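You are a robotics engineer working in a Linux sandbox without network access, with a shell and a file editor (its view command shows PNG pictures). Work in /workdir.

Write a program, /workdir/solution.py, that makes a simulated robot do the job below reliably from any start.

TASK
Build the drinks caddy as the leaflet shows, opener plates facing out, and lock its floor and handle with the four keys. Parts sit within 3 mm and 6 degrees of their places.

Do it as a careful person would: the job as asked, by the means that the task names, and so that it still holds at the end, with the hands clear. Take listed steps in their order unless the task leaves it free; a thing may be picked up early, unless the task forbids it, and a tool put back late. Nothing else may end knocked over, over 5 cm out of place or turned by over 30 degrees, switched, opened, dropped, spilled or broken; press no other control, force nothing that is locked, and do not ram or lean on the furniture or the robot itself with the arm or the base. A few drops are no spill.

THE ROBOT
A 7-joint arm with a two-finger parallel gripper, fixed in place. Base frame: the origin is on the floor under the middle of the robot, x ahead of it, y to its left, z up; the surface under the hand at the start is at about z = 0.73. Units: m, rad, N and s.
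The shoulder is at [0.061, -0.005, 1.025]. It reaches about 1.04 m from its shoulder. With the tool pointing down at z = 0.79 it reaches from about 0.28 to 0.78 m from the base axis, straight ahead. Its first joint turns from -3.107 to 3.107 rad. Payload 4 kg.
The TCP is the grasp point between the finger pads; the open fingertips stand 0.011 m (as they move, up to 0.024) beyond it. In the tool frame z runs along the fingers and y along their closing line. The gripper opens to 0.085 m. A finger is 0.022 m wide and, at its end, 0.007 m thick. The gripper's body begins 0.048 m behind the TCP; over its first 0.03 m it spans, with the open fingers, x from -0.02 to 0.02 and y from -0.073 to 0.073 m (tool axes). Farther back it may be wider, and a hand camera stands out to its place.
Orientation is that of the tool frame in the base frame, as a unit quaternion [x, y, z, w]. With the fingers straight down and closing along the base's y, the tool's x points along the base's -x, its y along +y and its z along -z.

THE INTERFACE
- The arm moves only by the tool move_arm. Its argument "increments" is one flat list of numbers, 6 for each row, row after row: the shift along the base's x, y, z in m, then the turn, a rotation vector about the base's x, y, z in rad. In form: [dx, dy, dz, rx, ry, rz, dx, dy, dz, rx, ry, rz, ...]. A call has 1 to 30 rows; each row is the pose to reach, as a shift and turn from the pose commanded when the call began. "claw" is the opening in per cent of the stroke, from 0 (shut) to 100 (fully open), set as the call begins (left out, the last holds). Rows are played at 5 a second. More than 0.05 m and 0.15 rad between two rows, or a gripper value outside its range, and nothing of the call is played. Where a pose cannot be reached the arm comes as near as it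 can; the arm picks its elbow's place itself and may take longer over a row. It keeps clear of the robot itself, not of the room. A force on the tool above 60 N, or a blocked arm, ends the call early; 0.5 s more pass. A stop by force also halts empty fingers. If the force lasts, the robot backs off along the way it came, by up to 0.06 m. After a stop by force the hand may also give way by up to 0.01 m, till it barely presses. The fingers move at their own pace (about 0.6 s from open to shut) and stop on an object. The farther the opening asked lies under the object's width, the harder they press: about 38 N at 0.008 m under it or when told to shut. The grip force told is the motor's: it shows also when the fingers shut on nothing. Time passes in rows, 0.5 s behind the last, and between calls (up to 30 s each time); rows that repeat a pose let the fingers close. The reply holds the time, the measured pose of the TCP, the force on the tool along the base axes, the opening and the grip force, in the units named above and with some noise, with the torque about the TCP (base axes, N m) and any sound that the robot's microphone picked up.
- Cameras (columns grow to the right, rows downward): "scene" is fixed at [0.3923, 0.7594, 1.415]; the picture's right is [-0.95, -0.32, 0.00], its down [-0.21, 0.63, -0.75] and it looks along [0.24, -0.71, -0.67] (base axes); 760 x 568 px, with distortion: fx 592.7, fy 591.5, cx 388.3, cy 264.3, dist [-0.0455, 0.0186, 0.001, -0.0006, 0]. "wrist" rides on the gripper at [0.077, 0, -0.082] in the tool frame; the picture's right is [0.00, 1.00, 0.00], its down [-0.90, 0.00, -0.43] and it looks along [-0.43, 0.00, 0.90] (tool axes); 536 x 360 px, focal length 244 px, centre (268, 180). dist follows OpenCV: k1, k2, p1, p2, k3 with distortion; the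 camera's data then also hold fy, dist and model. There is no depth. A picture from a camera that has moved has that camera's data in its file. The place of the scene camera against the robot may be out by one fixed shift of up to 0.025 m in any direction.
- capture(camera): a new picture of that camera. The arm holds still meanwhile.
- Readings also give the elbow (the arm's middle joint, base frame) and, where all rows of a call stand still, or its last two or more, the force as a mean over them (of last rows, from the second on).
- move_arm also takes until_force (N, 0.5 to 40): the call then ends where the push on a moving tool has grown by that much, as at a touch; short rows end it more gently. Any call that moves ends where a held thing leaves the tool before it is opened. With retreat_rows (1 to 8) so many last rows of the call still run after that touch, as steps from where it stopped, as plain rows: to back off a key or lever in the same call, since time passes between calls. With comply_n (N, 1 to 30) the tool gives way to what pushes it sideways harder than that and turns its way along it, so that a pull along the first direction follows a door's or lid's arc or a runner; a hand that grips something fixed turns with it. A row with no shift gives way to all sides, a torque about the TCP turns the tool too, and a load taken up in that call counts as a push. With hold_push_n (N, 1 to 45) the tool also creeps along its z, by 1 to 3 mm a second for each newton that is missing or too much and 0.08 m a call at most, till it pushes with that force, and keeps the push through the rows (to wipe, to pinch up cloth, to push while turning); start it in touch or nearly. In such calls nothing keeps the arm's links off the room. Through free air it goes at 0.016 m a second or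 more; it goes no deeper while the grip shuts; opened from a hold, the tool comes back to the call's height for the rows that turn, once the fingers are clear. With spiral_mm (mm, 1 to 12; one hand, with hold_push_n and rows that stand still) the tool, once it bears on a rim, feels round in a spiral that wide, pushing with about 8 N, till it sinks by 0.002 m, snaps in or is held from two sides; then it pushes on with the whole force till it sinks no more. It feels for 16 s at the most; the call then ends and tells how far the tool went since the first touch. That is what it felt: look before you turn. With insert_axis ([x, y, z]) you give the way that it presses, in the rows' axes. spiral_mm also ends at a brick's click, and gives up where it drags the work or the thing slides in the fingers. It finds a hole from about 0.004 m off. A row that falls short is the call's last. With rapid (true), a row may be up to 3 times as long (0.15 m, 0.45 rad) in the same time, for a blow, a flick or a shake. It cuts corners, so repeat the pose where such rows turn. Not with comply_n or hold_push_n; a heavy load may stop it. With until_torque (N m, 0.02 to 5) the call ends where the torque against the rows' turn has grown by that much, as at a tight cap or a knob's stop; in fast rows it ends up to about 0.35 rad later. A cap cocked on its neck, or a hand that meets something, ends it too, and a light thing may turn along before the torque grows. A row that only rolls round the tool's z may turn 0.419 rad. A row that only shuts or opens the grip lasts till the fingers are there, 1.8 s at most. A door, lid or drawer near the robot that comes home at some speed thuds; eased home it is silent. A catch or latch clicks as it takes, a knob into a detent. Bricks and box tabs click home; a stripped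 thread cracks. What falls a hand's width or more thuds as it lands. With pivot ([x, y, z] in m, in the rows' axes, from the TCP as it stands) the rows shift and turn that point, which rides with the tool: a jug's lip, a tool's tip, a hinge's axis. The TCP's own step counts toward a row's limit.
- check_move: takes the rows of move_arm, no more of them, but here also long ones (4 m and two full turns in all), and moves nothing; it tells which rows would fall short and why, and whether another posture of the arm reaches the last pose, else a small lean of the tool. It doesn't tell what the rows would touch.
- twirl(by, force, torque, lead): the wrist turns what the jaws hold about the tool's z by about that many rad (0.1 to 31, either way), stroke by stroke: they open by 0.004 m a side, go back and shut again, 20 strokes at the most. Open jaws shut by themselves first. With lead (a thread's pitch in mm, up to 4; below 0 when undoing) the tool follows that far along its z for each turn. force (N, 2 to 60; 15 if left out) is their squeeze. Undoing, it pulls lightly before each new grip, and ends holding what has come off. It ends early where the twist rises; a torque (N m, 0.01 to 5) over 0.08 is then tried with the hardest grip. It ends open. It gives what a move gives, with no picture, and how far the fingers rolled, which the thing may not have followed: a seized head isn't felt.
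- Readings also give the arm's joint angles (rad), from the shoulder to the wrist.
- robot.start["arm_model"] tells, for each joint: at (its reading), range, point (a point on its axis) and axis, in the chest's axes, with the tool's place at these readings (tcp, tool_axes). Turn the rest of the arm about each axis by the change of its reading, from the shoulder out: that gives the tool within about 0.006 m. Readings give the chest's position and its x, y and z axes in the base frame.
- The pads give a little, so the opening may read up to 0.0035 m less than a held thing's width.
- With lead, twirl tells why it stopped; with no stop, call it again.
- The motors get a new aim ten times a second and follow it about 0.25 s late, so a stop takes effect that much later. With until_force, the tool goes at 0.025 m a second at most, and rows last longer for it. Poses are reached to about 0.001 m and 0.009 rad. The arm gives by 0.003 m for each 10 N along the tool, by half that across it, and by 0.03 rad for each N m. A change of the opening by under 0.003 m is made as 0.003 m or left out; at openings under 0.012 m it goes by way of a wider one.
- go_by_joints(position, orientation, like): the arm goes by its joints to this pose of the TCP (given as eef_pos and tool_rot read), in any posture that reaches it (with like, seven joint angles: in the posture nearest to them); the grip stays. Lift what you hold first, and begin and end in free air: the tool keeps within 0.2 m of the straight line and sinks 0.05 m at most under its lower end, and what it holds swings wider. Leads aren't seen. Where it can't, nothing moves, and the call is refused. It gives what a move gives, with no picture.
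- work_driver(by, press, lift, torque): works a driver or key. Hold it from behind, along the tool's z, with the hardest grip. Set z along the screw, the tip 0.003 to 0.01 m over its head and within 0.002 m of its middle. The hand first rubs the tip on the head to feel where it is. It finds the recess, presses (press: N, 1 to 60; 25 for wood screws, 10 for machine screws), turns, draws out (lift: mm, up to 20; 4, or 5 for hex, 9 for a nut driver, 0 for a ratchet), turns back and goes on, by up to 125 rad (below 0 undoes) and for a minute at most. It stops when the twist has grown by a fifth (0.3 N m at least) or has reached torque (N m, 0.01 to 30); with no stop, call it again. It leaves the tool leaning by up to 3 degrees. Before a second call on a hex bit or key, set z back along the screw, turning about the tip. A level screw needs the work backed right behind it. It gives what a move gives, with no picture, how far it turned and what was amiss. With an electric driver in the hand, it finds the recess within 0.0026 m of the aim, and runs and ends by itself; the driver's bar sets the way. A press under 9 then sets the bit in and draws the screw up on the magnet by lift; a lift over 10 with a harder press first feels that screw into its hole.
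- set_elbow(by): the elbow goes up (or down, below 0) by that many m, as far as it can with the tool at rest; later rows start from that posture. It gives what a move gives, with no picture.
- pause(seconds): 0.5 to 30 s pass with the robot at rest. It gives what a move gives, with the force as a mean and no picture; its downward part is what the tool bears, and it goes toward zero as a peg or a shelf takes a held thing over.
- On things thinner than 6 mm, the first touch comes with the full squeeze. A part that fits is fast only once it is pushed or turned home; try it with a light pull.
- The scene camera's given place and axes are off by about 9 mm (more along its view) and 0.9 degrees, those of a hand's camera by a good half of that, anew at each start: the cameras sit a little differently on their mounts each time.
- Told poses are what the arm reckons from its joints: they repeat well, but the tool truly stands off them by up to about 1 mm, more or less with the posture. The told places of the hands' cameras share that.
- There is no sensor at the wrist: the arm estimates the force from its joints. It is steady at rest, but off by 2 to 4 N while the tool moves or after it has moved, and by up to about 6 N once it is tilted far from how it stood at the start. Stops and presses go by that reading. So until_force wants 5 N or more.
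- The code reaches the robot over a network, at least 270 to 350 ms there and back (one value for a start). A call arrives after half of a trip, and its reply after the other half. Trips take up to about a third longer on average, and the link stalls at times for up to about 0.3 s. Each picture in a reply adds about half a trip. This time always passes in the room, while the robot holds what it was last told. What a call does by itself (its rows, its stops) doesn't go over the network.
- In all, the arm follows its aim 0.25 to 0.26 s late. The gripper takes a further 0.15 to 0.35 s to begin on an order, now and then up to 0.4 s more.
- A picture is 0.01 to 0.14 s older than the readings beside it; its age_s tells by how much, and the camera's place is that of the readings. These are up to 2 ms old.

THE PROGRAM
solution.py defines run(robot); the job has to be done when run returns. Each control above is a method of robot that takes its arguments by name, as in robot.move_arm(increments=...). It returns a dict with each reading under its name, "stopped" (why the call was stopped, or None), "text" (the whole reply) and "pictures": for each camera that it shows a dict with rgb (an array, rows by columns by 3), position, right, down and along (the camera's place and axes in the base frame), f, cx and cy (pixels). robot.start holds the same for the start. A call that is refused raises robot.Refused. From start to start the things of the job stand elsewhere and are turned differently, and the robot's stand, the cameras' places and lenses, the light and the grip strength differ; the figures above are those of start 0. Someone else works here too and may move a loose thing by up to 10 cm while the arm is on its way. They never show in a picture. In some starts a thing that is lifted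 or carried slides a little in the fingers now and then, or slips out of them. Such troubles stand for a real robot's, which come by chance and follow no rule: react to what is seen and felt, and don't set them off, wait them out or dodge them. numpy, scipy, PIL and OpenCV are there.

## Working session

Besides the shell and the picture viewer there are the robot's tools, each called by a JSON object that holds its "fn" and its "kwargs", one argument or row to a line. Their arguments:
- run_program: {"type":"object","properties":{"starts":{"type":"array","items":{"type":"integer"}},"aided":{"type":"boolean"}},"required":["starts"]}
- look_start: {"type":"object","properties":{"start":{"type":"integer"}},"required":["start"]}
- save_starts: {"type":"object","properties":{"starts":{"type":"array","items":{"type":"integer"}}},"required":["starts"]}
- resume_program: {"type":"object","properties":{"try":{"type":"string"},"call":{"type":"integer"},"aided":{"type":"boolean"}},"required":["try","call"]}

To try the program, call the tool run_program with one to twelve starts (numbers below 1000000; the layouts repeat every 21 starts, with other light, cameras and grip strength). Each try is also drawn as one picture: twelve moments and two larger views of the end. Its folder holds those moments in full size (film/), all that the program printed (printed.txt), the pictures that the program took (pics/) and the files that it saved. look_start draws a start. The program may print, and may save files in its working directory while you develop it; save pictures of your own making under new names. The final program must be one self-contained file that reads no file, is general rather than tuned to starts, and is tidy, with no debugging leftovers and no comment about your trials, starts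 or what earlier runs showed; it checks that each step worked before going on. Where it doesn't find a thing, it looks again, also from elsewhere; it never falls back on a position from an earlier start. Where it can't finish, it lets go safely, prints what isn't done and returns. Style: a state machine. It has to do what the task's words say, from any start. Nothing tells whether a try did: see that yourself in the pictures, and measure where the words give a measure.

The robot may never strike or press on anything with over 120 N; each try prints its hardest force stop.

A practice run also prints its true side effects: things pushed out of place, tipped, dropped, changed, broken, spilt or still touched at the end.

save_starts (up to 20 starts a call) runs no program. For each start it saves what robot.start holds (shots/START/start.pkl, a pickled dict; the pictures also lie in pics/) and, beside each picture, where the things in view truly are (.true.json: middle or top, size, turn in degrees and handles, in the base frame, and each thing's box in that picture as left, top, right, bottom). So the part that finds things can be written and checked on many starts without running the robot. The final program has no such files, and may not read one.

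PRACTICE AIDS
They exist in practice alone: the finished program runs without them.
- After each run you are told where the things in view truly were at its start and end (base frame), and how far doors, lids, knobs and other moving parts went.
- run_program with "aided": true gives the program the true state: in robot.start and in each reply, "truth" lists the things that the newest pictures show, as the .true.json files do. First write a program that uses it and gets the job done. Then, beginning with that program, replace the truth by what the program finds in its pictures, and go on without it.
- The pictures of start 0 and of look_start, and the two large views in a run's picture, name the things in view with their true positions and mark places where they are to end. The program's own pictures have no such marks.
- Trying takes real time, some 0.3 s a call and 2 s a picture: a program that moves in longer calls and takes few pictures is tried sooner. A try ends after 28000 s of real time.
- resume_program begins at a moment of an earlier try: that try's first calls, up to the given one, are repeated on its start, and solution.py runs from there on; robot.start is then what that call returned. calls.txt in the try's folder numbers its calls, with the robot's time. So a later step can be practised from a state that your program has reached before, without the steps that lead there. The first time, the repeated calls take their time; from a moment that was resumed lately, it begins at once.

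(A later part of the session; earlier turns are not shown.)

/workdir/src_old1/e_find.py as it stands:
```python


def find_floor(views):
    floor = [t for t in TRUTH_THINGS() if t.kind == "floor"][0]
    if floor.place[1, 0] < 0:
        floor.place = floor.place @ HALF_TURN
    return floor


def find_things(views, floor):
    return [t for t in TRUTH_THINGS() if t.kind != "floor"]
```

```bash
cd /workdir && cat src/d_plan.py
```

```text
# ---------------------------------------------------------------- grips and seats

ENOUGH, PLENTY = 3.0, 9.0
SILL = 172.5


class Grip:
    """A way to hold a part. `cost` tells, in millimetres of clearance, how much less it is liked."""

    def __init__(self, width, point, toward, tilt=0, roll=0, cost=0.0, spare=18, approach=40.0, frame=np.eye(4)):
        self.width, self.cost, self.approach = width, cost, approach
        self.wide, self.loose = round(width + spare), round(width + 9)
        self.tool = frame @ grasp(point, toward, tilt, roll, width)


def key_grip(tilt, cost):
    """Across the head, with the pads set outward so that they stay off the end."""
    lean = abs(tilt) * DEG
    return Grip(28, (11 * np.cos(lean) - 4, 0, 23.5 + 11 * np.sin(lean)), 0, tilt, cost=cost, spare=14)


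END_GRIPS = [Grip(18, (0, 0, 165), toward, tilt, cost=abs(tilt) / 5, approach=60)
             for toward in (90, -90) for tilt in (0, 10, 20, -10)]
SIDE_GRIPS = [Grip(8, (0, along * sense, 48), 90 * sense, tilt, cost=abs(tilt) / 5 + abs(along - 16) / 8)
              for sense in (1, -1) for along in (16, 28, 0) for tilt in (0, 12, -10)]
CROSS_GRIPS = [Grip(6, (0, along * sense, 29), 90 * sense, tilt, cost=abs(tilt) / 5 + abs(along - 22) / 8)
               for sense in (1, -1) for along in (22, 0) for tilt in (0, 12, 24)]
SHORT_GRIPS = [Grip(6, (0, along * sense, 36), 90 * sense, tilt, cost=abs(along - 20) / 4)
               for sense in (1, -1) for along, tilt in ((20, 12), (20, 9), (25, 15))]
LOW_KEY_GRIPS = [key_grip(tilt, cost) for tilt, cost in ((-27, 0), (-24, 0.5), (-31, 0.5))]
HIGH_KEY_GRIPS = [key_grip(tilt, abs(tilt + 10) / 8) for tilt in (-10, 0, -20, -30)]
THREAD_GRIPS = [Grip(26, (-26, 0, 1.5 + 11 * np.sin(tilt * DEG)), 0, tilt, cost=(44 - tilt) / 8, spare=12)
                for tilt in (44, 34, 24)]
PUSH_GRIPS = [Grip(26, (50, 0, 5), 0, tilt, spare=12) for tilt in (18, 10)]
CENTRE_GRIPS = [Grip(26, (0, 0, 5), toward, 10, spare=12) for toward in (0, 180)]
DRAG_GRIPS = [Grip(50, (along, 0, 8), toward, tilt, cost=abs(tilt) / 5, spare=14)
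              for along in (98, -98) for toward in (0, 180) for tilt in (0, -15, 15)]
PARK_GRIPS = {
    "key": [Grip(width, (0, 0, height), toward, tilt, cost=abs(tilt) / 8 + toward / 90 + (height - 24) / 4, spare=14)
            for width, toward in ((28, 0), (11, 90)) for tilt in (0, -18, 18, -32, 32) for height in (24, 31)],
    "handle": [Grip(26, (along, 0, 7.5), 0, 0, roll, cost=abs(roll) / 4 + abs(along) / 30, spare=12)
               for along in (0, 40, -40) for roll in (0, 8, -8, 14, -14)],
}
SEAT_GRIPS = {"key": LOW_KEY_GRIPS, "handle": THREAD_GRIPS, "side": SIDE_GRIPS, "cross divider": CROSS_GRIPS,
              "short divider": SHORT_GRIPS}


def next_rest(kind, rest):
    """The rest that is a quarter turn nearer to upright."""
    return 0 if (kind, rest) == ("key", 2) else rest - 1


@lru_cache(maxsize=None)
def turning_grips(kind, rest):
    """Grips across the axis about which a fallen part turns to its next rest; the hand leans before and after."""
    grips, then = [], RESTS[kind][next_rest(kind, rest)][2]
    for up in [(RESTS[kind][rest] @ flip)[2] for flip in flips(kind)]:
        frame = pose(rotation=np.c_[then[:3], np.cross(up[:3], then[:3]), up[:3]])
        points = apply(inv(frame), SHAPES[kind].solids[0][1]) / MM
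        low, high = points.min(0), points.max(0)
        middle = np.maximum((low + high) / 2, high - (30, np.inf, 30))
        for tilt in (45, 35, 55):
            sin, cos = np.sin(tilt * DEG), np.cos(tilt * DEG)
            lowest = (1.5 + 11 * cos - then[3] / MM, -np.inf, 1.5 + 11 * sin - up[3] / MM)
            tip = np.maximum(middle - 8 * np.array([sin, 0, cos]), lowest)
            grips += [Grip(high[1] - low[1], tip, toward, tilt * sense, cost=abs(tilt - 45) / 6, spare=12, frame=frame)
                      for toward, sense in ((0, -1), (180, 1))]
    return grips


@lru_cache(maxsize=None)
def shifting_grips(kind, rest):
    """Grips from above for a fallen part that first has to go to a better spot."""
    size = np.ptp(apply(RESTS[kind][rest], body(kind).cloud), axis=0) / MM
    return [Grip(size[axis], (0, 0, max(1.5 + 11 * np.sin(abs(tilt) * DEG), size[2] - 35)), toward, tilt,
                 cost=abs(tilt) / 8 + size[axis] / 20, spare=12, frame=inv(RESTS[kind][rest]))
            for axis, toward in ((1, 0), (1, 180), (0, 90), (0, -90)) if size[axis] < 75 for tilt in (0, 20, -20)]


def straight(first, last, pace):
    """Rows of an insertion. Each gives the depth, two sideways offsets (mm) and a pitch (degrees)."""
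    return [(depth, 0, 0, 0) for depth in np.linspace(first, last, int(np.ceil(abs(last - first) / pace)) + 1)[1:]]


def swaying(first, mouth, last, across, along):
    """Rows that go slowly and in circles through the mouth of an opening."""
    share = np.linspace(0, 1, 46)
    size, angle = np.interp(share, (0, 0.15, 0.5, 0.9, 1), (0, 0.6, 1, 1, 0)), share * 10 * np.pi
    circles = zip(mouth - 1.5 + 6 * share, across * size * np.cos(angle), along * size * np.sin(angle), 0 * share)
    return straight(first, mouth - 1.5, 2) + list(circles) + straight(mouth + 4.5, last, 2)


def creeping(first, last, radius=1.4):
    """A slow advance in circles that swell and shrink, so that an end that leans along is set free again."""
    swells = int(np.ceil(abs(last - first) / 5))
    share = np.linspace(0, 1, 27 * swells + 1)[1:]
    size, angle = radius * np.abs(np.sin(share * swells * np.pi)), share * swells * 7.5 * np.pi
    return list(zip(first + (last - first) * share, size * np.cos(angle), size * np.sin(angle), 0 * share))


def corner_by_corner():
    """A side goes in pitched: one corner finds its groove, and is pushed deep into it while the other finds its own."""
    rows = swaying(0, 5, 10, 2.5, 0) + swaying(10, 15.4, 30, 2.5, 0)
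    return [(depth, across, np.interp(depth, (0, 2, 10, 13.5, 20, 26), (0, 3, 3, -2.5, -2.5, 0)),
             np.interp(depth, (0, 1.5, 22, 30), (0, 4, 4, 0))) for depth, across, _, _ in rows]


class Seat:
    """A part's way home: its poses in the caddy's frame, of which the last two bound the insertion.

    `stages` hold the rows that take the part through each opening on that last stretch."""

    def __init__(self, name, kind, manner, home, steps, grips, side=1, stages=()):
        self.name, self.kind, self.manner, self.grips, self.stages = name, kind, manner, grips, stages
        self.mirror = np.eye(4) if side > 0 else HALF_TURN
        self.home = self.mirror @ home
        self.way = [self.mirror @ step @ home for step in steps]


def end_askew(hand, depth, aside, angle):
    """An end whose mortise has its leading wall (on the side `hand`) at `depth` and `aside` of the tenon's flank."""
    return shift(depth, hand * (25 + aside)) @ spin(z=hand * angle) @ shift(9, -hand * 25.5)


def end_seat(name, side, hand):
    outside = end_askew(hand, 117, 3.5, 9) @ shift(-77)
    seat = Seat(name, "end", "slide", shift(77), [raised(outside, 32), outside, shift()], END_GRIPS, side)
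    seat.hand = hand
    return seat


def table_seat(kind, place, grips):
    return Seat(f"{kind}'s spot on the table", kind, "park", place, [shift(z=32), shift()], grips)


def leaflet_steps():
    """The leaflet's steps in order; each lists the seats of which one is to be filled."""
    home, along = shift(), spin(z=90)
    sides = {"left": 1, "right": -1}
    key_way = [shift(14, 0, 38), shift(0, 0, 26), home]
    nose_down = shift(-77, 0, SILL + 9.6) @ spin(y=2) @ shift(z=-9)
    steps = [[end_seat(f"{name} end", side, hand) for hand in (1, -1)] for name, side in sides.items()]
    steps += [[Seat(f"{name} floor key", "key", "press", shift(92.5, 0, 2), key_way, LOW_KEY_GRIPS, side,
                    [swaying(0, 4, 15, 0.5, 2.2)])] for name, side in sides.items()]
    steps += [[Seat(f"{name} side", "side", "lower", shift(0, 72, 24) @ along, [shift(z=96), shift(z=86), home],
                    SIDE_GRIPS, side, [corner_by_corner()])] for name, side in (("far", -1), ("near", 1))]
    halving = [swaying(0, 4, 15, 2.1, 2.1), swaying(15, 28, 34, 2.1, 2.1)]
    steps.append([Seat("cross divider", "cross divider", "lower", shift(z=48), [shift(z=66), shift(z=52), home],
                       CROSS_GRIPS, 1, halving)])
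    steps.append([Seat("short divider", "short divider", "drop", shift(z=48) @ along,
                       [shift(z=64) @ spin(z=askew), shift(z=52), shift(z=18)], SHORT_GRIPS, 1, halving)
                  for askew in (20, -20)])
    steps.append([Seat("handle's first end", "handle", "thread", shift(-77, 0, SILL),
                       [nose_down @ shift(x) @ shift(77, 0, -SILL) for x in (-140, -125, 0)], THREAD_GRIPS, side) for side in (1, -1)])
    steps.append([Seat("handle", "handle", "push", shift(z=SILL), [shift(x, 0, 0.6) for x in (-77, -48, 0)], PUSH_GRIPS, side)
                  for side in (1, -1)])
    centring = [Seat("handle's middle", "handle", "centre", shift(z=SILL), [home, home], CENTRE_GRIPS)]
    for name, side in sides.items():
        steps += [centring, [Seat(f"{name} handle key", "key", "lower", shift(93, 0, SILL - 4), key_way, HIGH_KEY_GRIPS, side,
                                  [swaying(0, 4, 15, 1.9, 1.9)])]]
    return steps + [centring]


@lru_cache(maxsize=None)
def body(kind):
    return Solids([Thing(kind, np.eye(4))])


def pick_margin(space, place, grip, least=-np.inf):
    tools = [place @ grip.tool, raised(place @ grip.tool, grip.approach)]
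    margin = min(reach_margin(tools[0]) + 2, reach_margin(tools[1]) + 8)
    return margin if margin < least else min(margin, space.sweep(bare_hand(grip.wide), tools, least))


def put_margin(space, kind, way, grip, least=-np.inf):
    tools = [place @ grip.tool for place in way]
    margin = min(reach_margin(tool) for tool in tools)
    if margin < least:
        return margin
    margin = min([margin] + [space.far.gap(body(kind), place) / MM for place in way])
    return margin if margin < least else min(margin, space.sweep(bare_hand(grip.loose), tools, least))


class Errand:
    """One part, taken with one grip (from its other side if `flip` is a half turn) to one seat."""

    def __init__(self, part, flip, grip, seat, merit=0.0):
        self.part, self.flip, self.grip, self.seat, self.merit = part, flip, grip, seat, merit


def space_to_pick(part, things, built):
    """The space around a part; the hand may come close to the caddy where the part is in it."""
    inside = Solids(built).gap(body(part.kind), part.place) < 5 * MM
    return Space([t for t in things if t is not part], [t for t in built if inside and t is not part])


def best_errand(parts, seats, frame, things, built, enough=ENOUGH):
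    """The errand with the most room for the hand, or None if none has enough."""
    best = None
    for part in parts:
        putting = Space([t for t in things if t is not part], [t for t in built if t is not part])
        picking = space_to_pick(part, things, built)
        for seat in seats:
            way = [frame @ place for place in seat.way]
            for grip in sorted(seat.grips, key=lambda g: g.cost):
                least = max(enough, best.merit + grip.cost) if best else enough
                put = min(put_margin(putting, part.kind, way, grip, least), PLENTY) if least < PLENTY else 0
                for flip in flips(part.kind) if put > least else []:
                    place = part.place @ flip
                    if seat.manner == "push" and max(apart(place, way[0])) > 70:
                        continue
                    margin = min(put, pick_margin(picking, place, grip, least))
                    twists = sum(abs(attitude(p @ grip.tool)[2]) for p in (place, way[-1]))
                    merit = margin - grip.cost - 0.2 * twists
                    if margin > enough and (best is None or merit > best.merit):
                        best = Errand(part, flip, grip, seat, merit)
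    return best


# ---------------------------------------------------------------- what to do next

WORK_ZONE = Shape().solid(2, rectangle(-165, 165, -86, 86), 0, 60)


class Bench:
    """What stands where on the table, and which steps of the leaflet are left."""

    def __init__(self):
        self.steps = leaflet_steps()
        self.things, self.built = [], []
        self.ground, self.site = None, None

    @property
    def frame(self):
        return self.built[0].place

    def others(self, *things):
        return [t for t in self.things if t not in things]

    def fitted(self, kind):
        return [t for t in self.built if t.kind == kind]

    def riders(self):
        """The handle and its keys, which can slide together in the ends."""
        return [t for t in self.built if t.place[2, 3] > TABLE + 0.1]

    def seated(self, seat, place):
        """A pose of a seat in the base frame; the handle's keys go with the handle, which can slide."""
        slack = [t.place[:2, 3] - self.frame[:2, 3] for t in self.fitted("handle") if seat.kind == "key"]
        return pose(np.r_[sum(slack, np.zeros(2)), 0]) @ self.frame @ place

    def loose(self, *kinds):
        return [t for t in self.things if t.kind in kinds and t not in self.built]

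    def next_errand(self):
        """Stands up what has fallen, clears the work zone, draws the floor to a good site, then follows the leaflet."""
        if len(self.built) > 1:
            self.site = self.frame
        elif self.site is None:
            self.site = self._pick_site()
        return self._righting() or self._clearing() or self._dragging() or self._building()

    def _righting(self):
        for part in self.loose(*SEAT_GRIPS):
            rest = nearest_rest(part)[0]
            if not rest:
                continue
            for enough in (ENOUGH, 0.5, -3):
                errand = (self._parking(part, next_rest(part.kind, rest), turning_grips(part.kind, rest), max(enough, 0.5))
                          or self._parking(part, rest, shifting_grips(part.kind, rest), enough))
                if errand:
                    return errand
            raise Trouble(f"there is no way to stand the fallen {part.kind} up")
        return None

    def _clearing(self):
        for part in self.loose(*PARK_GRIPS):
            grips = THREAD_GRIPS if part.kind == "handle" else PARK_GRIPS["key"]
            if part.parkings < 3 and not self._well_placed(part, part.place, self._finished_space(part), grips, ENOUGH):
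                errand = self._parking(part, 0, PARK_GRIPS[part.kind])
                if errand:
                    return errand
        return None

    def _dragging(self):
        if max(apart(self.frame, self.site)) < 4:
            return None
        errand = self._drag_to(self.site, self.things)
        if errand is None:
            raise Trouble("there is no room to draw the floor to its site")
        return errand

    def _building(self):
        seats = self.steps[0]
        kind = seats[0].kind
        parts = self.fitted(kind) if seats[0].manner in ("push", "centre") else self.loose(kind)
        if kind in ("end", "side") and parts:
            parts = [min(parts, key=lambda t: apart(t.place, self.frame @ seats[0].home)[0])]
        errand = best_errand(parts, seats, self.frame, self.things, self.built)
        for part in parts:
            if errand is None and part in self.loose(*PARK_GRIPS) and not self._takers(part, seats[0].grips):
                errand = self._parking(part, 0, PARK_GRIPS[kind])
        errand = errand or best_errand(parts, seats, self.frame, self.things, self.built, 0.5)
        if errand is None:
            raise Trouble(f"there is no way to bring the {seats[0].name} to its place")
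        return errand

    def _drag_to(self, site, things):
        steps = [inv(self.frame) @ p for p in [self.frame] + between(self.frame, site, 0.02, 0.1)]
        seat = Seat("floor's site", "floor", "drag", shift(), steps, DRAG_GRIPS)
        return best_errand(self.built, [seat], self.frame, things, self.built)

    def _pick_site(self):
        """The nearest place for the floor at which every step is in reach and has room."""
        fixed = [t for t in self.things if t.kind not in PARK_GRIPS or not self._takers(t, PARK_GRIPS[t.kind])]
        spread = np.arange(-90, 91, 15)
        moves = sorted(((x, y, yaw) for x in spread for y in spread for yaw in (0, -7, 7, -14, 14)),
                       key=lambda m: np.hypot(m[0], m[1]) + 3 * abs(m[2]))
        for need in (ENOUGH + 2.5, ENOUGH + 0.5):
            for x, y, yaw in moves:
                site = shift(x, y) @ self.frame @ spin(z=yaw)
                if self._workable(site, fixed, need) and (not (x or y or yaw) or self._drag_to(site, fixed)):
                    return site
        raise Trouble("there is no place with room to build the caddy")

    def _workable(self, site, fixed, need):
        """Tries each step against reach and the things that stay; the caddy itself leaves room for the hand."""
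        for seats in self.steps[2:4] + self.steps[:2] + self.steps[4:]:
            around = [t for t in fixed if t.kind not in ("floor", "end", seats[0].kind)]
            space = Space(around)
            for frame in [site] + [site @ shift(-6)] * (seats is self.steps[1]):
                if not any(put_margin(space, seat.kind, [frame @ p for p in seat.way], grip, need) >= need
                           for seat in seats for grip in seat.grips):
                    return False
        return True

    def _finished_space(self, part):
        """The space around a loose part once the caddy stands."""
        caddy = [Thing("floor", self.site)] + [Thing(s[0].kind, self.site @ s[0].home) for s in leaflet_steps()[:8]]
        return Space(caddy + self.others(part, *self.built))

    def _well_placed(self, part, place, space, grips, need):
        """Whether a part is out of the work zone, and can be taken when its turn comes."""
        zones = Solids([Thing("zone", p, WORK_ZONE) for p in (self.site, self.frame)])
        return zones.gap(body(part.kind), place) / MM > need + 2 and any(
            pick_margin(space, place @ flip, grip, need) > need for grip in grips for flip in flips(part.kind))

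    def _spots(self, part, rest=0, room=15):
        """Bare places on the table with `room` millimetres all round, the nearest first."""
        around, spots = Solids(self.others(part)), self.ground.spots
        for x, y in spots[np.argsort(np.linalg.norm(spots - part.place[:2, 3], axis=1))]:
            for yaw in np.r_[np.arctan2(y, x) / DEG + np.array([0, 90, 180, -90, 45, -45, 135, -135]), 90, -90] * DEG:
                place = on_table(x, y, yaw) @ RESTS[part.kind][rest]
                if self.ground.bare(part.kind, place) and around.gap(body(part.kind), place, room * MM) >= room * MM:
                    yield place

    def _takers(self, part, grips, enough=ENOUGH):
        """Those of some grips with which a part can be taken from where it is."""
        space = space_to_pick(part, self.things, self.built)
        return [g for g in grips if any(pick_margin(space, part.place @ flip, g, enough) > enough for flip in flips(part.kind))]

    def _parking(self, part, rest, grips, enough=ENOUGH):
        """An errand that puts a part down in some rest, at a spot from which it can be taken on."""
        grips, space = self._takers(part, grips, enough), self._finished_space(part)
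        later = turning_grips(part.kind, rest) if rest else SEAT_GRIPS[part.kind]
        for need in (PLENTY, ENOUGH + 2) if grips else ():
            for place in self._spots(part, rest):
                if self._well_placed(part, place, space, later, need):
                    seats = [table_seat(part.kind, inv(self.frame) @ place, grips)]
                    errand = best_errand([part], seats, self.frame, self.things, self.built, enough)
                    if errand and self._room_for(part, place, errand.grip):
                        return errand
        return None

    def _room_for(self, part, place, grip):
        return put_margin(Space(self.others(part)), part.kind, [raised(place, 32), place], grip, ENOUGH + 2) > ENOUGH + 2

    def resting_spot(self, part, rest, grips):
        """A place to stand a held part, with room for the hand at each of some grips."""
        for room in (50, 30, 15):
            for place in self._spots(part, rest, room):
                if all(self._room_for(part, place, grip) for grip in grips):
                    return place
        raise Trouble(f"there is no room to put the {part.kind} down")
```

```bash
cd /workdir && cat src/e_find.py
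```

```text
# ---------------------------------------------------------------- finding things

CELL = 2 * MM
CORNER, CELLS = np.array([0.2, -0.55]), (420, 660)
STOCK = {"leaflet": 1, "rack": 2, "end": 2, "side": 2, "cross divider": 1, "short divider": 1, "handle": 1, "key block": 1, "key": 4}
FIXTURES = ("leaflet", "rack", "key block")
SURE = 0.55


def ramp(value, low, high):
    return np.clip((value - low) / (high - low), 0, 1)


def tones(rgb):
    """Warmth (red against blue), ruddiness (red and blue against green) and brightness of colours."""
    return np.log(rgb + 6) @ np.array([[1, 1, 1 / 3], [0, -2, 1 / 3], [-1, 1, 1 / 3]], np.float32)


def silhouette(view, clouds, grow):
    """The pixels that some convex clouds of points cover, and those within `grow` of them."""
    mask = np.zeros(view.rgb.shape[:2], np.uint8)
    for points in clouds:
        points = points[apply(inv(view.camera), points)[:, 2] > 4 * MM]
        if len(points) > 2:
            cv2.fillConvexPoly(mask, cv2.convexHull(np.rint(view.project(points)).astype(np.int32)), 1)
    return cv2.dilate(mask, np.ones((2 * grow + 1,) * 2, np.uint8)) > 0


@lru_cache(maxsize=None)
def stencil(kind, rest, height, yaw):
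    """Weights that favour a thing's section at some height, and an empty ring around it."""
    solids = Solids([Thing(kind, spin(z=yaw) @ RESTS[kind][rest])])
    half = int(np.abs(solids.cloud[:, :2]).max() / CELL) + 9
    grid = np.mgrid[-half:half + 1, -half:half + 1].transpose(1, 2, 0) * CELL
    points = np.dstack([grid, np.full(grid.shape[:2], height)])
    outside = np.min([(points @ planes[:, :3].T - planes[:, 3]).max(2) for planes in solids.planes], 0) / MM
    inner = ramp(outside, 0.5, -1.5) * (outside > -25)
    ring = ramp(cv2.distanceTransform((outside > 0).astype(np.uint8), cv2.DIST_L2, 5), 1, 2.5) * (outside < 12)
    return (inner / inner.sum() - ring / ring.sum()).astype(np.float32)


class Survey:
    """Pictures from several places. A thing's section at some height must have its colour in all of them."""

    def __init__(self, views, things=()):
        self.views = views
        self.clear = [~silhouette(view, view.blinds.points, 7) for view in views]
        colours = [tones(view.rgb) for view in views]
        solids, points = Solids(things), np.mgrid[0.36:0.7:0.01, -0.15:0.45:0.01, TABLE:TABLE:1j].reshape(3, -1).T
        ground = np.vstack([view.read(view.project(points)[None], colour)[0][view.sees(points, solids)]
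                            for view, colour in zip(views, colours)])
        table = np.median(ground, 0)
        for width in (0.15, 0.08, 0.04, 0.03):
            table = np.median(ground[np.abs(ground - table)[:, :2].max(1) < width], 0)
        self.tones = [colour - table.astype(np.float32) for colour in colours]

    def likeness(self, kind):
        """For each picture, how well each pixel's colour suits a kind of thing."""
        maps = []
        for view, tone in zip(self.views, self.tones):
            warmth, ruddiness, brightness = np.moveaxis(tone, 2, 0)
            warm, pale = ramp(warmth, 0.07, 0.2), np.maximum(ramp(brightness, 0.22, 0.34), ramp(view.rgb[..., 1], 228, 244))
            if kind == "table":
                maps.append(ramp(np.abs(tone[..., :2]).max(2), 0.1, 0.05) * ramp(np.abs(brightness), 0.55, 0.4))
            elif kind == "leaflet":
                maps.append(np.maximum(np.maximum(pale, ramp(brightness, 0.1, 0.25) * ramp(warmth, 0.02, 0.07)), warm / 2))
            elif kind in ("key", "cross divider"):
                maps.append(warm * ramp(ruddiness, -0.07, -0.01) * (1 - pale))
            else:
                maps.append(np.maximum(warm, pale))
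        return maps

    def open_pixels(self, things):
        clouds = Solids(things).points
        return [clear & ~silhouette(view, clouds, 2) for view, clear in zip(self.views, self.clear)]

    def layers(self, images, height):
        """The pictures laid on a level plane; what they do not show is NaN."""
        corners = np.array([(0, 0), (0, 100), (100, 100), (100, 0)], np.float32) + 200
        points = np.c_[CORNER + corners[:, ::-1] * CELL, np.full(4, TABLE + height)]
        out = []
        for view, image in zip(self.views, images):
            local = apply(inv(view.camera), points)
            focal = view.focal * view.lens.zoom
            plane = np.linalg.lstsq(np.c_[corners, np.ones(4)], np.c_[local[:, :2] * focal + local[:, 2:] * view.centre, local[:, 2]], rcond=None)[0].T
            layer = cv2.warpPerspective(image, plane, CELLS[::-1], flags=cv2.INTER_LINEAR | cv2.WARP_INVERSE_MAP, borderValue=np.nan)
            rows, columns = np.ogrid[:CELLS[0], :CELLS[1]]
            out.append(np.where(plane[2, 0] * columns + plane[2, 1] * rows + plane[2, 2] > 0.02, layer, np.nan))
        return np.array(out)

    def candidates(self, kind, rest, known, count, base=0.0):
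        """The best places for a thing, each with the share of its section that the pictures bear out."""
        images = [np.where(free, like, np.nan).astype(np.float32) for like, free in zip(self.likeness(kind), self.open_pixels(known))]
        top = apply(RESTS[kind][rest], body(kind).cloud)[:, 2].max()
        heights = np.array([0.35, 0.85] if top > 0.03 else [0.75]) * top
        hulls = []
        for height in heights:
            layers = self.layers(images, base + height)
            seen = np.isfinite(layers).sum(0)
            hulls.append((np.where(seen, np.fmin.reduce(layers), 0) * np.minimum(0.5 + 0.2 * seen, 1)).astype(np.float32))
        yaws = np.arange(0, 360 if rest else 180, 15 if kind == "key" else 5)
        scores = np.array([sum(cv2.filter2D(hull, -1, stencil(kind, rest, height, yaw)) for hull, height in zip(hulls, heights))
                           for yaw in yaws]) / len(heights)
        best, found = scores.max(0), []
        for _ in range(count):
            cell = np.unravel_index(best.argmax(), best.shape)
            place = on_table(*(CORNER + np.array(cell) * CELL), yaws[scores[:, cell[0], cell[1]].argmax()] * DEG)
            found.append((best[cell], pose((0, 0, base)) @ place @ RESTS[kind][rest]))
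            cv2.circle(best, (int(cell[1]), int(cell[0])), 8, -1.0, -1)
        return found

    def outline(self, group, seeds, known):
        """The place, near one of some seeds, at which a tall group of things covers the most pixels of its colour."""
        gains = [cv2.resize((free * np.interp(like, (0, 0.5, 1), (-2, 0, 1))).astype(np.float32), None, fx=1 / 3, fy=1 / 3, interpolation=cv2.INTER_AREA)
                 for like, free in zip(self.likeness(group[0].kind), self.open_pixels(known))]
        corners = [points[ConvexHull(points).vertices] for points in Solids(group).points]
        cloud, cuts = np.vstack(corners), np.cumsum([len(c) for c in corners])[:-1]

        def gain(place):
            total, points = 0.0, apply(place, cloud)
            for view, image in zip(self.views, gains):
                mask = np.zeros(image.shape, np.uint8)
                for pixels in np.split(np.clip((view.project(points) - 1) * 16 / 3, -1e5, 1e5).astype(np.int32), cuts):
                    cv2.fillConvexPoly(mask, cv2.convexHull(pixels), 1, shift=4)
                total += np.vdot(image, mask)
            return total

        def climb(place, sizes):
            best = gain(place)
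            for size in sizes:
                for step in [shift(size), shift(-size), shift(0, size), shift(0, -size), spin(z=size / 2), spin(z=-size / 2)]:
                    while (value := gain(place @ step)) > best:
                        best, place = value, place @ step
            return best, place

        tries = [climb(seed, (24, 12, 12)) for seed in sorted(seeds, key=gain)[-6:]]
        return climb(max(tries, key=lambda t: t[0])[1], (6, 6, 3, 3, 1.5))[1]

    def agreement(self, thing, others):
        """How much better a thing's colour fills its outline than the ring around that."""
        sums = np.array([[1.4, 2.0], [0.0, 2.0]])
        clouds = Solids([thing]).points
        for view, like, free in zip(self.views, self.likeness(thing.kind), self.open_pixels(self.rivals(thing.kind, others))):
            inner = silhouette(view, clouds, 0) & free
            ring = silhouette(view, clouds, 5) & ~silhouette(view, clouds, 2) & free
            sums += [[like[part].sum(), part.sum()] for part in (inner, ring)]
        return sums[0, 0] / sums[0, 1] - sums[1, 0] / sums[1, 1]

    @staticmethod
    def rivals(kind, things):
        """The things whose colour could be taken for that of a kind."""
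        return [t for t in things if kind != "key" or t.kind not in ("floor", "handle")]

    def rate(self, thing, others, yaws=(0,)):
        """Fits a thing where it rests; returns how sure it is, from 0 to 1."""
        fit = fit_on_table(self.views, [thing], others, [(0, 0, 0, 0, 0, yaw) for yaw in yaws])
        fit.adopt()
        return (fit.score + self.agreement(thing, others)) / 2

    def tone_at(self, points, others):
        """The median tone at some points, in the pictures that show them."""
        solids = Solids(others)
        seen = [view.read(view.project(points)[None], tone)[0][view.sees(points, solids)] for view, tone in zip(self.views, self.tones)]
        return np.median(np.vstack(seen + [np.array([[0.6, -0.1, 0.0]])]), 0)

    def find_part(self, kind, known):
        """A part in a rack, in any pose on the table, or on top of something flat."""
        rivals, best = self.rivals(kind, known), (0.0, None)
        slot = RACK_SLOTS.get(kind.split()[-1])
        places = [(0.0, t.place @ slot) for t in known if t.kind == "rack" and slot is not None]
        for base in (0, 24 * MM):
            for rest in range(len(RESTS[kind])):
                places += [(0.04 * (rest > 0), p) for score, p in self.candidates(kind, rest, rivals, 2, base) if score > 0.35]
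            for doubt, place in places:
                thing = Thing(kind, place)
                rating = self.rate(thing, known, (0, -14, 14) if kind == "key" else (0,)) - doubt
                print("      try", kind, round(rating, 2), place[:3, 3], place[2, :3])
                best = max(best, (rating, thing), key=lambda b: b[0])
            if best[0] > SURE:
                return [best[1]]
            places = []
        return []

    def find_leaflet(self, known):
        seeds = [on_table(x, y, 0) for x in np.arange(0.5, 1, 0.05) for y in np.arange(-0.3, 0.61, 0.1)]
        leaflet = Thing("leaflet", np.eye(4))
        leaflet.place = self.outline([leaflet], seeds, known)
        return [leaflet] if self.rate(leaflet, known) > SURE - 0.15 else []

    def find_rack(self, known):
        """A full rack; its divider is told by colour, and the end's outer face by the grey opener plate."""
        seeds = [levelled(p) @ spin(z=yaw) @ shift(52) for _, p in self.candidates("end", 0, known, 5, 8 * MM) for yaw in range(0, 360, 30)]
        group = [Thing(kind, RACK_SLOTS[kind.split()[-1]]) for kind in ("end", "side", "short divider")] + [Thing("rack", np.eye(4))]
        place = self.outline(group, seeds, known)
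        group = [Thing(t.kind, place @ t.place) for t in group]
        fit = fit_on_table(self.views, group, known)
        fit.adopt()
        end, _, divider, _ = group
        face = np.mgrid[0:0:1j, -55:56:10, 30:45:7].reshape(3, -1).T * MM
        if self.tone_at(apply(divider.place, face), known + group[:2])[1] > 0.08:
            group[2] = Thing("cross divider", divider.place)
        plate = np.mgrid[11.5:11.5:1j, -12:13:4, 120:147:4].reshape(3, -1).T * MM
        outer, inner = (self.tone_at(apply(end.place @ flip, plate), known + group)[0] for flip in (np.eye(4), HALF_TURN))
        print("      plate", round(outer, 2), round(inner, 2))
        if inner < min(outer, 0.6) - 0.25:
            end.place = end.place @ HALF_TURN
        return group if fit.score > SURE else []

    def find_caddy(self, built, known):
        """Moves the caddy's parts to where the pictures show them; returns whether they do."""
        if fit_on_table(self.views, built, known).score < SURE:
            if len(built) == 1:
                place = self.candidates("floor", 0, known, 1)[0][1]
                place = min((place, place @ HALF_TURN), key=lambda p: apart(p, built[0].place)[1])
            else:
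                seeds = [built[0].place @ shift(x, y) for x in range(-100, 101, 25) for y in range(-100, 101, 25)]
                place = self.outline([Thing(t.kind, inv(built[0].place) @ t.place) for t in built], seeds, known)
            move = place @ inv(built[0].place)
        else:
            move = np.eye(4)
        fit = fit_on_table(self.views, [Thing(t.kind, move @ t.place) for t in built], known)
        fit.adopt()
        if fit.score > SURE:
            for thing, moved in zip(built, fit.things):
                thing.place = moved.place
        return fit.score > SURE

    def ground(self, things):
        """The table top between and just around the things on it, as far as the pictures show nothing else there."""
        images = [np.where(free, like, np.nan).astype(np.float32)
                  for like, free in zip(self.likeness("table"), self.open_pixels(things))]
        layers = self.layers(images, 0.0)
        grey = (np.nansum(layers, 0) >= 0.5 * np.isfinite(layers).sum(0)).astype(np.uint8)
        points = Solids(things).cloud
        near, far = (next(t.place[0, 3] for t in things if t.kind == kind) for kind in ("key block", "leaflet"))
        return Ground(cv2.erode(cv2.medianBlur(grey, 9), np.ones((11, 11), np.uint8)),
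                      (near - 0.052, points[:, 1].min() - 0.04), (far, points[:, 1].max() + 0.04))


class Ground:
    """Where things may be put down."""

    def __init__(self, cells, low, high):
        self.cells, self.low, self.high = cells, np.maximum(low, CORNER), np.minimum(high, CORNER + np.subtract(CELLS, 1) * CELL)
        self.spots = np.mgrid[low[0]:high[0]:0.02, low[1]:high[1]:0.02].reshape(2, -1).T

    def bare(self, kind, place):
        points = apply(place, body(kind).cloud)[:, :2]
        inside = (points > self.low).all() and (points < self.high).all()
        return inside and self.cells[tuple(np.rint((points - CORNER) / CELL).astype(int).T)].all()


def find_floor(views):
    """The floor, with its x toward the robot's left."""
    score, place = Survey(views).candidates("floor", 0, [], 1)[0]
    if score < 0.74:
        raise Trouble("the floor is not to be seen")
    return Thing("floor", place)


def take_stock(bench, views, held):
    """Sees that each loose thing is in its place and searches for those that are not; returns the things found anew."""
    survey = Survey(views, bench.others(*held))
    loose = [t for t in bench.things if t not in bench.built + held]
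    if not survey.find_caddy(bench.built, [t for t in loose if t.kind in FIXTURES]):
        raise Trouble("the caddy is not to be seen")
    known = list(bench.built)
    for thing in loose:
        fit = fit_on_table(views, [thing], bench.others(thing, *held))
        if fit.score > 0.72:
            fit.adopt()
        elif thing.kind not in FIXTURES:
            continue
        known.append(thing)
    before, missing = len(known), []
    for kind, count in STOCK.items():
        while sum(t.kind == kind for t in known + held) < count:
            finder = {"leaflet": survey.find_leaflet, "rack": survey.find_rack}.get(kind, partial(survey.find_part, kind))
            found = finder(known)
            if not found:
                missing.append(kind)
                break
            known += found
    bench.things = known + held
    if missing:
        raise Trouble(f"the {missing[0]} is not to be seen")
    bench.ground = bench.ground or survey.ground(known)
    return known[before:]
```

```bash
cd /workdir && sed -n 1,330p src/f_job.py
```

```text
# ---------------------------------------------------------------- the job

# Tours of the camera: its spots over the table, and the tool's tilt.
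TOURS = [([(0.66, -0.17), (0.48, -0.17), (0.66, 0.15), (0.48, 0.15), (0.46, 0.47), (0.62, 0.45)], 25.5),
         ([(0.55, 0.58), (0.53, 0.32), (0.55, 0.0), (0.55, -0.32), (0.7, -0.25), (0.68, 0.0), (0.64, 0.3)], 0),
         ([(0.62, -0.3), (0.58, -0.05), (0.73, 0.0), (0.7, 0.28), (0.56, 0.28), (0.5, 0.58)], 25.5)]
UPRIGHT_ARM = (0.48, 0.15)
SURVEY_OPENING = 30
UP = np.array([0.0, 0.0, 1.0])
LEADS = {"end": [(0, 0, 18)], "side": [(0, -75, 0), (0, 75, 0)], "cross divider": [(0, -72, 0), (0, 72, 0)],
         "handle": [(112, 0, 9)]}
NUDGES = [(0, 0), (0, 0), (-1.2, 0), (1.2, 0), (0, 1.2), (0, -1.2)]
MOST_SETBACKS, MOST_STATES = 10, 450


def overhead(x, y, height=1.15, bearing=0.0, tilt=25.5):
    """The tool's pose that puts the camera at a point; with the usual tilt it looks straight down."""
    rotation = (spin(z=bearing) @ spin(y=-tilt))[:3, :3] @ DOWN
    return pose(np.array([x, y, height]) - rotation @ CAMERA_MOUNT[:3, 3], rotation)


class Job:
    """The state machine: each state does its work and returns the next one."""

    def __init__(self, robot):
        self.arm, self.bench = Arm(robot), Bench()
        self.errand, self.hold = None, None
        self.exit, self.tries, self.shifts = [], 0, 0
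        self.views, self.searches, self.calibrated = [], 0, False
        self.last_trouble = "the job takes too long"

    # ------------------------------------------------------------ helpers

    def way(self):
        return [self.bench.seated(self.errand.seat, place) for place in self.errand.seat.way]

    def tool_for(self, place):
        return place @ inv(self.hold)

    def leads(self):
        """The points of the held part that enter first, in the tool's frame."""
        return apply(self.hold, np.array(LEADS.get(self.errand.part.kind, [(0, 0, 0)])) * MM)

    def pads(self):
        """The middle of the finger pads, in the tool's frame."""
        return shift(z=finger_swing(self.errand.grip.width)[1] - 10)

    def present_grip(self):
        grip = copy(self.errand.grip)
        grip.tool = inv(self.hold)
        return grip

    def retry(self, reason):
        self.tries += 1
        print("!! retry", reason)
        if self.tries >= len(NUDGES):
            raise Trouble(reason)

    def held(self):
        return [self.errand.part] if self.hold is not None else []

    def bodies(self, opening):
        """The hand, at `opening` if it is empty, and what it holds."""
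        hand = bare_hand(round(self.arm.opening if self.held() else opening))
        return [hand] + [Solids([Thing(t.kind, self.hold)]) for t in self.held()]

    def route(self, target, opening=None):
        held = self.held()
        space = Space(self.bench.others(*held), [t for t in self.bench.built if t not in held])
        return space.route(self.bodies(opening), self.arm.tool, target, sum(40 if t.kind == "end" else 25 for t in held))

    def follow(self, corners, opening=None):
        """Goes through the corners of a route, with the held part or with the fingers at `opening`."""
        self.exit = []
        for corner in corners:
            if max(apart(self.arm.tool, corner)) > 1:
                self.exit = [self.arm.tool]
                self.arm.move(corner, 0.045 if self.hold is None else 0.03)
                self.exit = []
            if self.hold is not None:
                self.check_hold()
            elif abs(self.arm.opening - opening) > 2:
                self.arm.set_opening(opening)

    def bring(self, place):
        """Carries the held part to a place, and looks at it before the way down."""
        self.follow(self.route(self.tool_for(place))[:-1])
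        self.refit_hold(self.arm.look())
        self.follow(self.route(self.tool_for(place)))

    def hover(self, tool):
        """Goes to a pose, or as far above it as the hand and what it holds need."""
        space, bodies = Space(self.bench.others(*self.held())), self.bodies(SURVEY_OPENING)
        for height in range(0, 200, 20):
            target = drawn_in(raised(tool, height))
            if min(space.gap(solids, target) for solids in bodies) >= Space.FAR:
                break
        self.follow(self.route(target, SURVEY_OPENING), SURVEY_OPENING)

    def unwind(self):
        """Sets a wound-up arm right; that is a short way where its upper arm stands upright."""
        if self.arm.is_wound():
            self.hover(overhead(*UPRIGHT_ARM))
            self.arm.raise_elbow()
            with suppress(self.arm.robot.Refused):
                self.arm.swing_to(self.arm.aim)

    def look_from(self, tool):
        self.unwind()
        self.hover(tool)
        return self.arm.look([Thing(t.kind, self.hold) for t in self.held()])

    def look_over(self, spots, height=1.15, bearing=0, tilt=25.5):
        """Adds pictures from above some spots; a spot that the arm cannot get to is left out."""
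        for x, y in spots:
            try:
                self.views.append(self.look_from(overhead(x, y, height, bearing, tilt)))
            except Trouble:
                if np.linalg.norm(self.arm.force) > 15 or (self.hold is not None and not self.holding()):
                    raise

    def holding(self):
        return -4.5 < self.arm.opening - self.errand.grip.width < 2.5

    def check_hold(self):
        self.errand.part.place = self.arm.tool @ self.hold
        if not self.holding():
            raise Trouble(f"the {self.errand.part.kind} is not in the fingers")

    def close(self):
        """Grasps the part; the fingers centre it, and leave it as it stood between them otherwise."""
        grip = self.errand.grip
        resting = inv(self.arm.tool) @ self.errand.part.place
        self.arm.set_opening(0)
        self.hold = from_step(to_step(resting @ grip.tool) * (1, 0, 1, 0, 1, 0)) @ inv(grip.tool)
        self.check_hold()

    def let_go(self):
        self.arm.set_opening(self.errand.grip.loose)
        self.hold = None
        self.exit = [raised(self.arm.aim, self.errand.grip.approach)]

    def withdraw(self, back=None):
        """Opens the fingers and takes them off the part."""
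        if self.hold is not None:
            self.let_go()
        self.exit = self.exit if back is None else [back]
        self.arm.move(self.exit[0], 0.012)
        self.exit = []

    def touch_down(self, height):
        """Lowers the held part onto the table, which levels it, and opens the fingers a little."""
        part = self.errand.part
        self.exit = [self.arm.aim]
        if not self.arm.feel(-UP, [height - 4, height + 44], [4, 0.6], 7):
            raise Trouble(f"the {part.kind} does not meet the table")
        self.check_hold()
        if part.place[2, 3] - settled(part)[2, 3] > 9 * MM:
            raise Trouble(f"the {part.kind} meets something above the table")
        self.let_go()
        part.place = settled(part)

    def regrip(self, view):
        """Takes the part anew where it stands between the fingers."""
        part, grip = self.errand.part, self.errand.grip
        self.refit(view, [part])
        if max(apart(self.arm.tool, part.place @ grip.tool)) > 3:
            self.arm.move(part.place @ grip.tool, 0.008)
        self.close()

    def slide(self, places, pace):
        """Slides the held part over the table through some places, `pace` millimetres at a time."""
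        places = [levelled(p) for p in [self.errand.part.place] + places]
        tool = inv(places[0]) @ raised(self.arm.aim, 0.2)
        if not self.arm.play([p @ tool for a, b in zip(places, places[1:]) for p in between(a, b, pace * MM, 0.7 * pace * DEG)]):
            raise Trouble(f"the {self.errand.part.kind} does not slide")
        self.check_hold()

    def refit(self, view, things, shifts=(0,), yaws=(0,)):
        """Corrects the place of things that move as one; they may have slid by `shifts` along their x, or turned."""
        fit = fit_on_table([view], things, self.bench.others(*things), [(x, 0, 0, 0, 0, yaw) for x in shifts for yaw in yaws])
        if fit.score < 0.55:
            raise Trouble(f"the {things[0].kind} is not where it was")
        fit.adopt()
        return fit

    def refit_caddy(self, view, shifts=(0,)):
        return self.refit(view, [t for t in self.bench.built if t is not self.errand.part], shifts)

    def between_pads(self, hold):
        """Whether the pads would still have the part, if it sat so in the hand."""
        points = apply(inv(self.pads()) @ hold, body(self.errand.part.kind).cloud) / MM
        return ((np.abs(points[:, 0]) < 13) & (points[:, 2] < 8)).any()

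    def refit_hold(self, view):
        """The part is taken to sit as it did, unless the picture shows that it has slid between the pads.

        A key slides straight down; a board that is held off its middle also tips toward its heavy end."""
        part = self.errand.part
        part.place = view.tool @ self.hold
        others, tips = Solids(self.bench.others(part)), part.kind != "key"
        down = view.tool[:3, :3].T @ -UP
        frame = view.tool @ self.pads() @ spin(y=np.arctan2(down[0], down[2]) / DEG)
        fit = Fit([view], [part], others, frame, [0.1, 0.15, 0.1, 0.1, 0.08, 0.1])
        seeds = [(0, 0)]
        if fit.score < 0.7:
            seeds += [(z, angle) for z in range(-8, 41, 8) for angle in (range(-30, 31, 10) if tips else [0])]
        prior, search = [0.8, 0.15, 4, 0.1, 4 if tips else 0.08, 0.1], {0: 2, 2: 5, 4: 6} if tips else {0: 2.5, 2: 5}
        fits = [Fit([view], [part], others, frame, prior, search, (0, 0, z, 0, angle, 0)) for z, angle in seeds]
        slid = max([fit] + [f for f in fits if self.between_pads(inv(view.tool) @ f.move @ part.place)],
                   key=lambda f: f.score - np.abs(f.offset) @ (0.002, 0, 0.001, 0, 0.004, 0))
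        print("    slid?", round(fit.score, 2), round(slid.score, 2), slid.offset)
        if slid.score > fit.score + (0.05 if slid.offset[4] > 3 else 0.15) and (tips or abs(slid.offset[2]) > 2):
            fit = slid
        part.place = frame @ from_step(fit.offset * Fit.UNIT * (tips, 1, 1, 1, 1, 1)) @ inv(frame) @ part.place
        self.hold = inv(view.tool) @ part.place
        return fit

    def refit_hole(self, view, shifts):
        """Places the caddy by the end that the handle is to pass; returns how far (mm) that end's hole leans away."""
        seat, part = self.errand.seat, self.errand.part
        run = self.bench.frame @ seat.mirror
        ends = sorted(self.bench.fitted("end"), key=lambda t: (inv(run) @ t.place)[0, 3])
        end = ends[seat.manner == "push"]
        foot = pose(end.place[:3, 3], run[:3, :3])
        fit = max((Fit([view], [end], Solids(self.bench.others(end)), foot, [2, 2, 0.3, 0.05, 3, 1.5], search, (x, 0, 0, 0, 0, 0))
                   for x in shifts for search in (None, {0: 5, 1: 3, 4: 5})), key=lambda f: f.score - 0.003 * abs(f.offset[0]))
        print("    hole", round(fit.score, 2), fit.count, fit.offset)
        if fit.score < 0.5:
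            raise Trouble("the caddy is not where it was")
        move = foot @ from_step(fit.offset * Fit.UNIT * (1, 1, 0, 0, 0, 1)) @ inv(foot)
        for thing in self.bench.built:
            if thing is not part:
                thing.place = move @ thing.place
        return (SILL + 9) * np.sin(fit.offset[4] * DEG)

    def sight_hole(self, shifts=(0,)):
        """Measures the caddy while the handle is in it, where the handle keeps its place in the fingers."""
        view = self.arm.look()
        self.check_hold()
        return self.refit_hole(view, shifts)

    def sight(self):
        """Measures the held part and its seat in one picture."""
        if self.errand.seat.manner == "push":
            return self.sight_hole()
        view = self.arm.look()
        self.refit_hold(view)
        if self.errand.part.kind == "handle":
            return self.refit_hole(view, (0,))
        self.refit_caddy(view)
        riders = self.bench.riders()
        if riders:
            fit = Fit([view], riders, Solids(self.bench.others(*riders)), self.bench.frame, [3, 0.2, 0.2, 0.03, 0.03, 0.03], {0: 5})
            print("    riders", round(fit.score, 2), fit.count, fit.offset)
            if fit.score > 0.65 and abs(fit.offset[0]) > 3:
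                fit.adopt()

    def shortfall(self, lean=0.0):
        """How far (mm) the handle still has to go through a hole that leans away."""
        return -(inv(self.way()[-1]) @ self.errand.part.place)[0, 3] / MM + lean

    def advance(self, rows, origin, force):
        """Takes the tool from `origin` through some rows of the part's way in; returns False if it was stopped."""
        frame = self.way()[-2]
        steps = [shift(depth, a, b) if self.errand.part.kind == "handle" else shift(a, b, -depth) @ spin(x=pitch)
                 for depth, a, b, pitch in rows]
        free = self.arm.play([frame @ step @ inv(frame) @ origin for step in steps], until_force=force)
        self.check_hold()
        return free

    def hold_serves(self):
        """Whether the part can be put in as it sits in the fingers."""
        part, grip = self.errand.part, self.errand.grip
        slip = np.abs(to_step(inv(self.pads()) @ self.hold @ grip.tool @ self.pads())) / Fit.UNIT
        space = Space(self.bench.others(part), [t for t in self.bench.built if t is not part])
        return slip.max() < (3 if part.kind == "key" else 7) and put_margin(space, part.kind, self.way(), self.present_grip()) > 2

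    def is_seated(self, view):
        """Whether a picture shows the part at home; if it shows it a little off, the part's place is taken from it."""
        part, seat = self.errand.part, self.errand.seat
        with suppress(Trouble):
            self.refit_caddy(view)
        part.place = self.bench.seated(seat, seat.home)
        others = Solids(self.bench.others(part))
        snug = Fit([view], [part], others, part.place, [0.7, 0.7, 0.5, 0.3, 0.3, 0.3])
        free = max((Fit([view], [part], others, part.place, [2, 2, 3, 1, 1, 1], {0: 5, 1: 5, 2: 8}, (0, 0, z, 0, 0, 0))
                    for z in (0, 12, 24)), key=lambda fit: fit.score - 0.002 * abs(fit.offset[2]))
        print("    seated", round(snug.score, 2), round(free.score, 2), free.count, free.offset.round(1))
        if snug.score > max(0.65, free.score - 0.15) or (free.score > 0.65 and np.abs(free.offset[:3]).max() < 5):
            return True
        if free.score > 0.65:
            part.place = free.moved()[0].place
        return False

    def entered(self, depth):
        """Whether the held part's leading points have come that far along their way in."""
        start, home = self.way()[-2:]
        run = (home[:3, 3] - start[:3, 3]) / np.linalg.norm(home[:3, 3] - start[:3, 3])
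        gone = (apply(self.arm.tool, self.leads()) - apply(self.tool_for(start), self.leads())) @ run / MM
        print("    gone", gone, "of", round(depth, 1))
        return gone.min() > depth

    # ------------------------------------------------------------ states

    def begin(self):
        self.arm.move(raised(self.arm.tool, max(1.04 - self.arm.tool[2, 3], 0) / MM))
        self.arm.swing_to(overhead(*TOURS[0][0][0]))
        return self.search

    def search(self):
        """Looks the table over, from other spots each time that something stays unseen."""
        spots, tilt = TOURS[self.searches % len(TOURS)]
        self.look_over(spots, tilt=tilt)
        self.searches += 1
        return self.list_things if self.bench.built else self.meet_floor

    def meet_floor(self):
        """Finds the floor, and calibrates the hand camera on it."""
        floor = find_floor(self.views)
        for bearing, tilt in ((70, 20), (-70, 10)):
            self.look_over([floor.place[:2, 3] - (0.03, 0)], 1.12, bearing, tilt)
        if calibrate(self.views, floor, []) < 0.6:
            self.arm.lens.mount, self.arm.lens.zoom = np.eye(4), 1.0
            raise Trouble("the floor is not clearly to be seen")
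        self.bench.things, self.bench.built = [floor], [floor]
        return self.list_things
```

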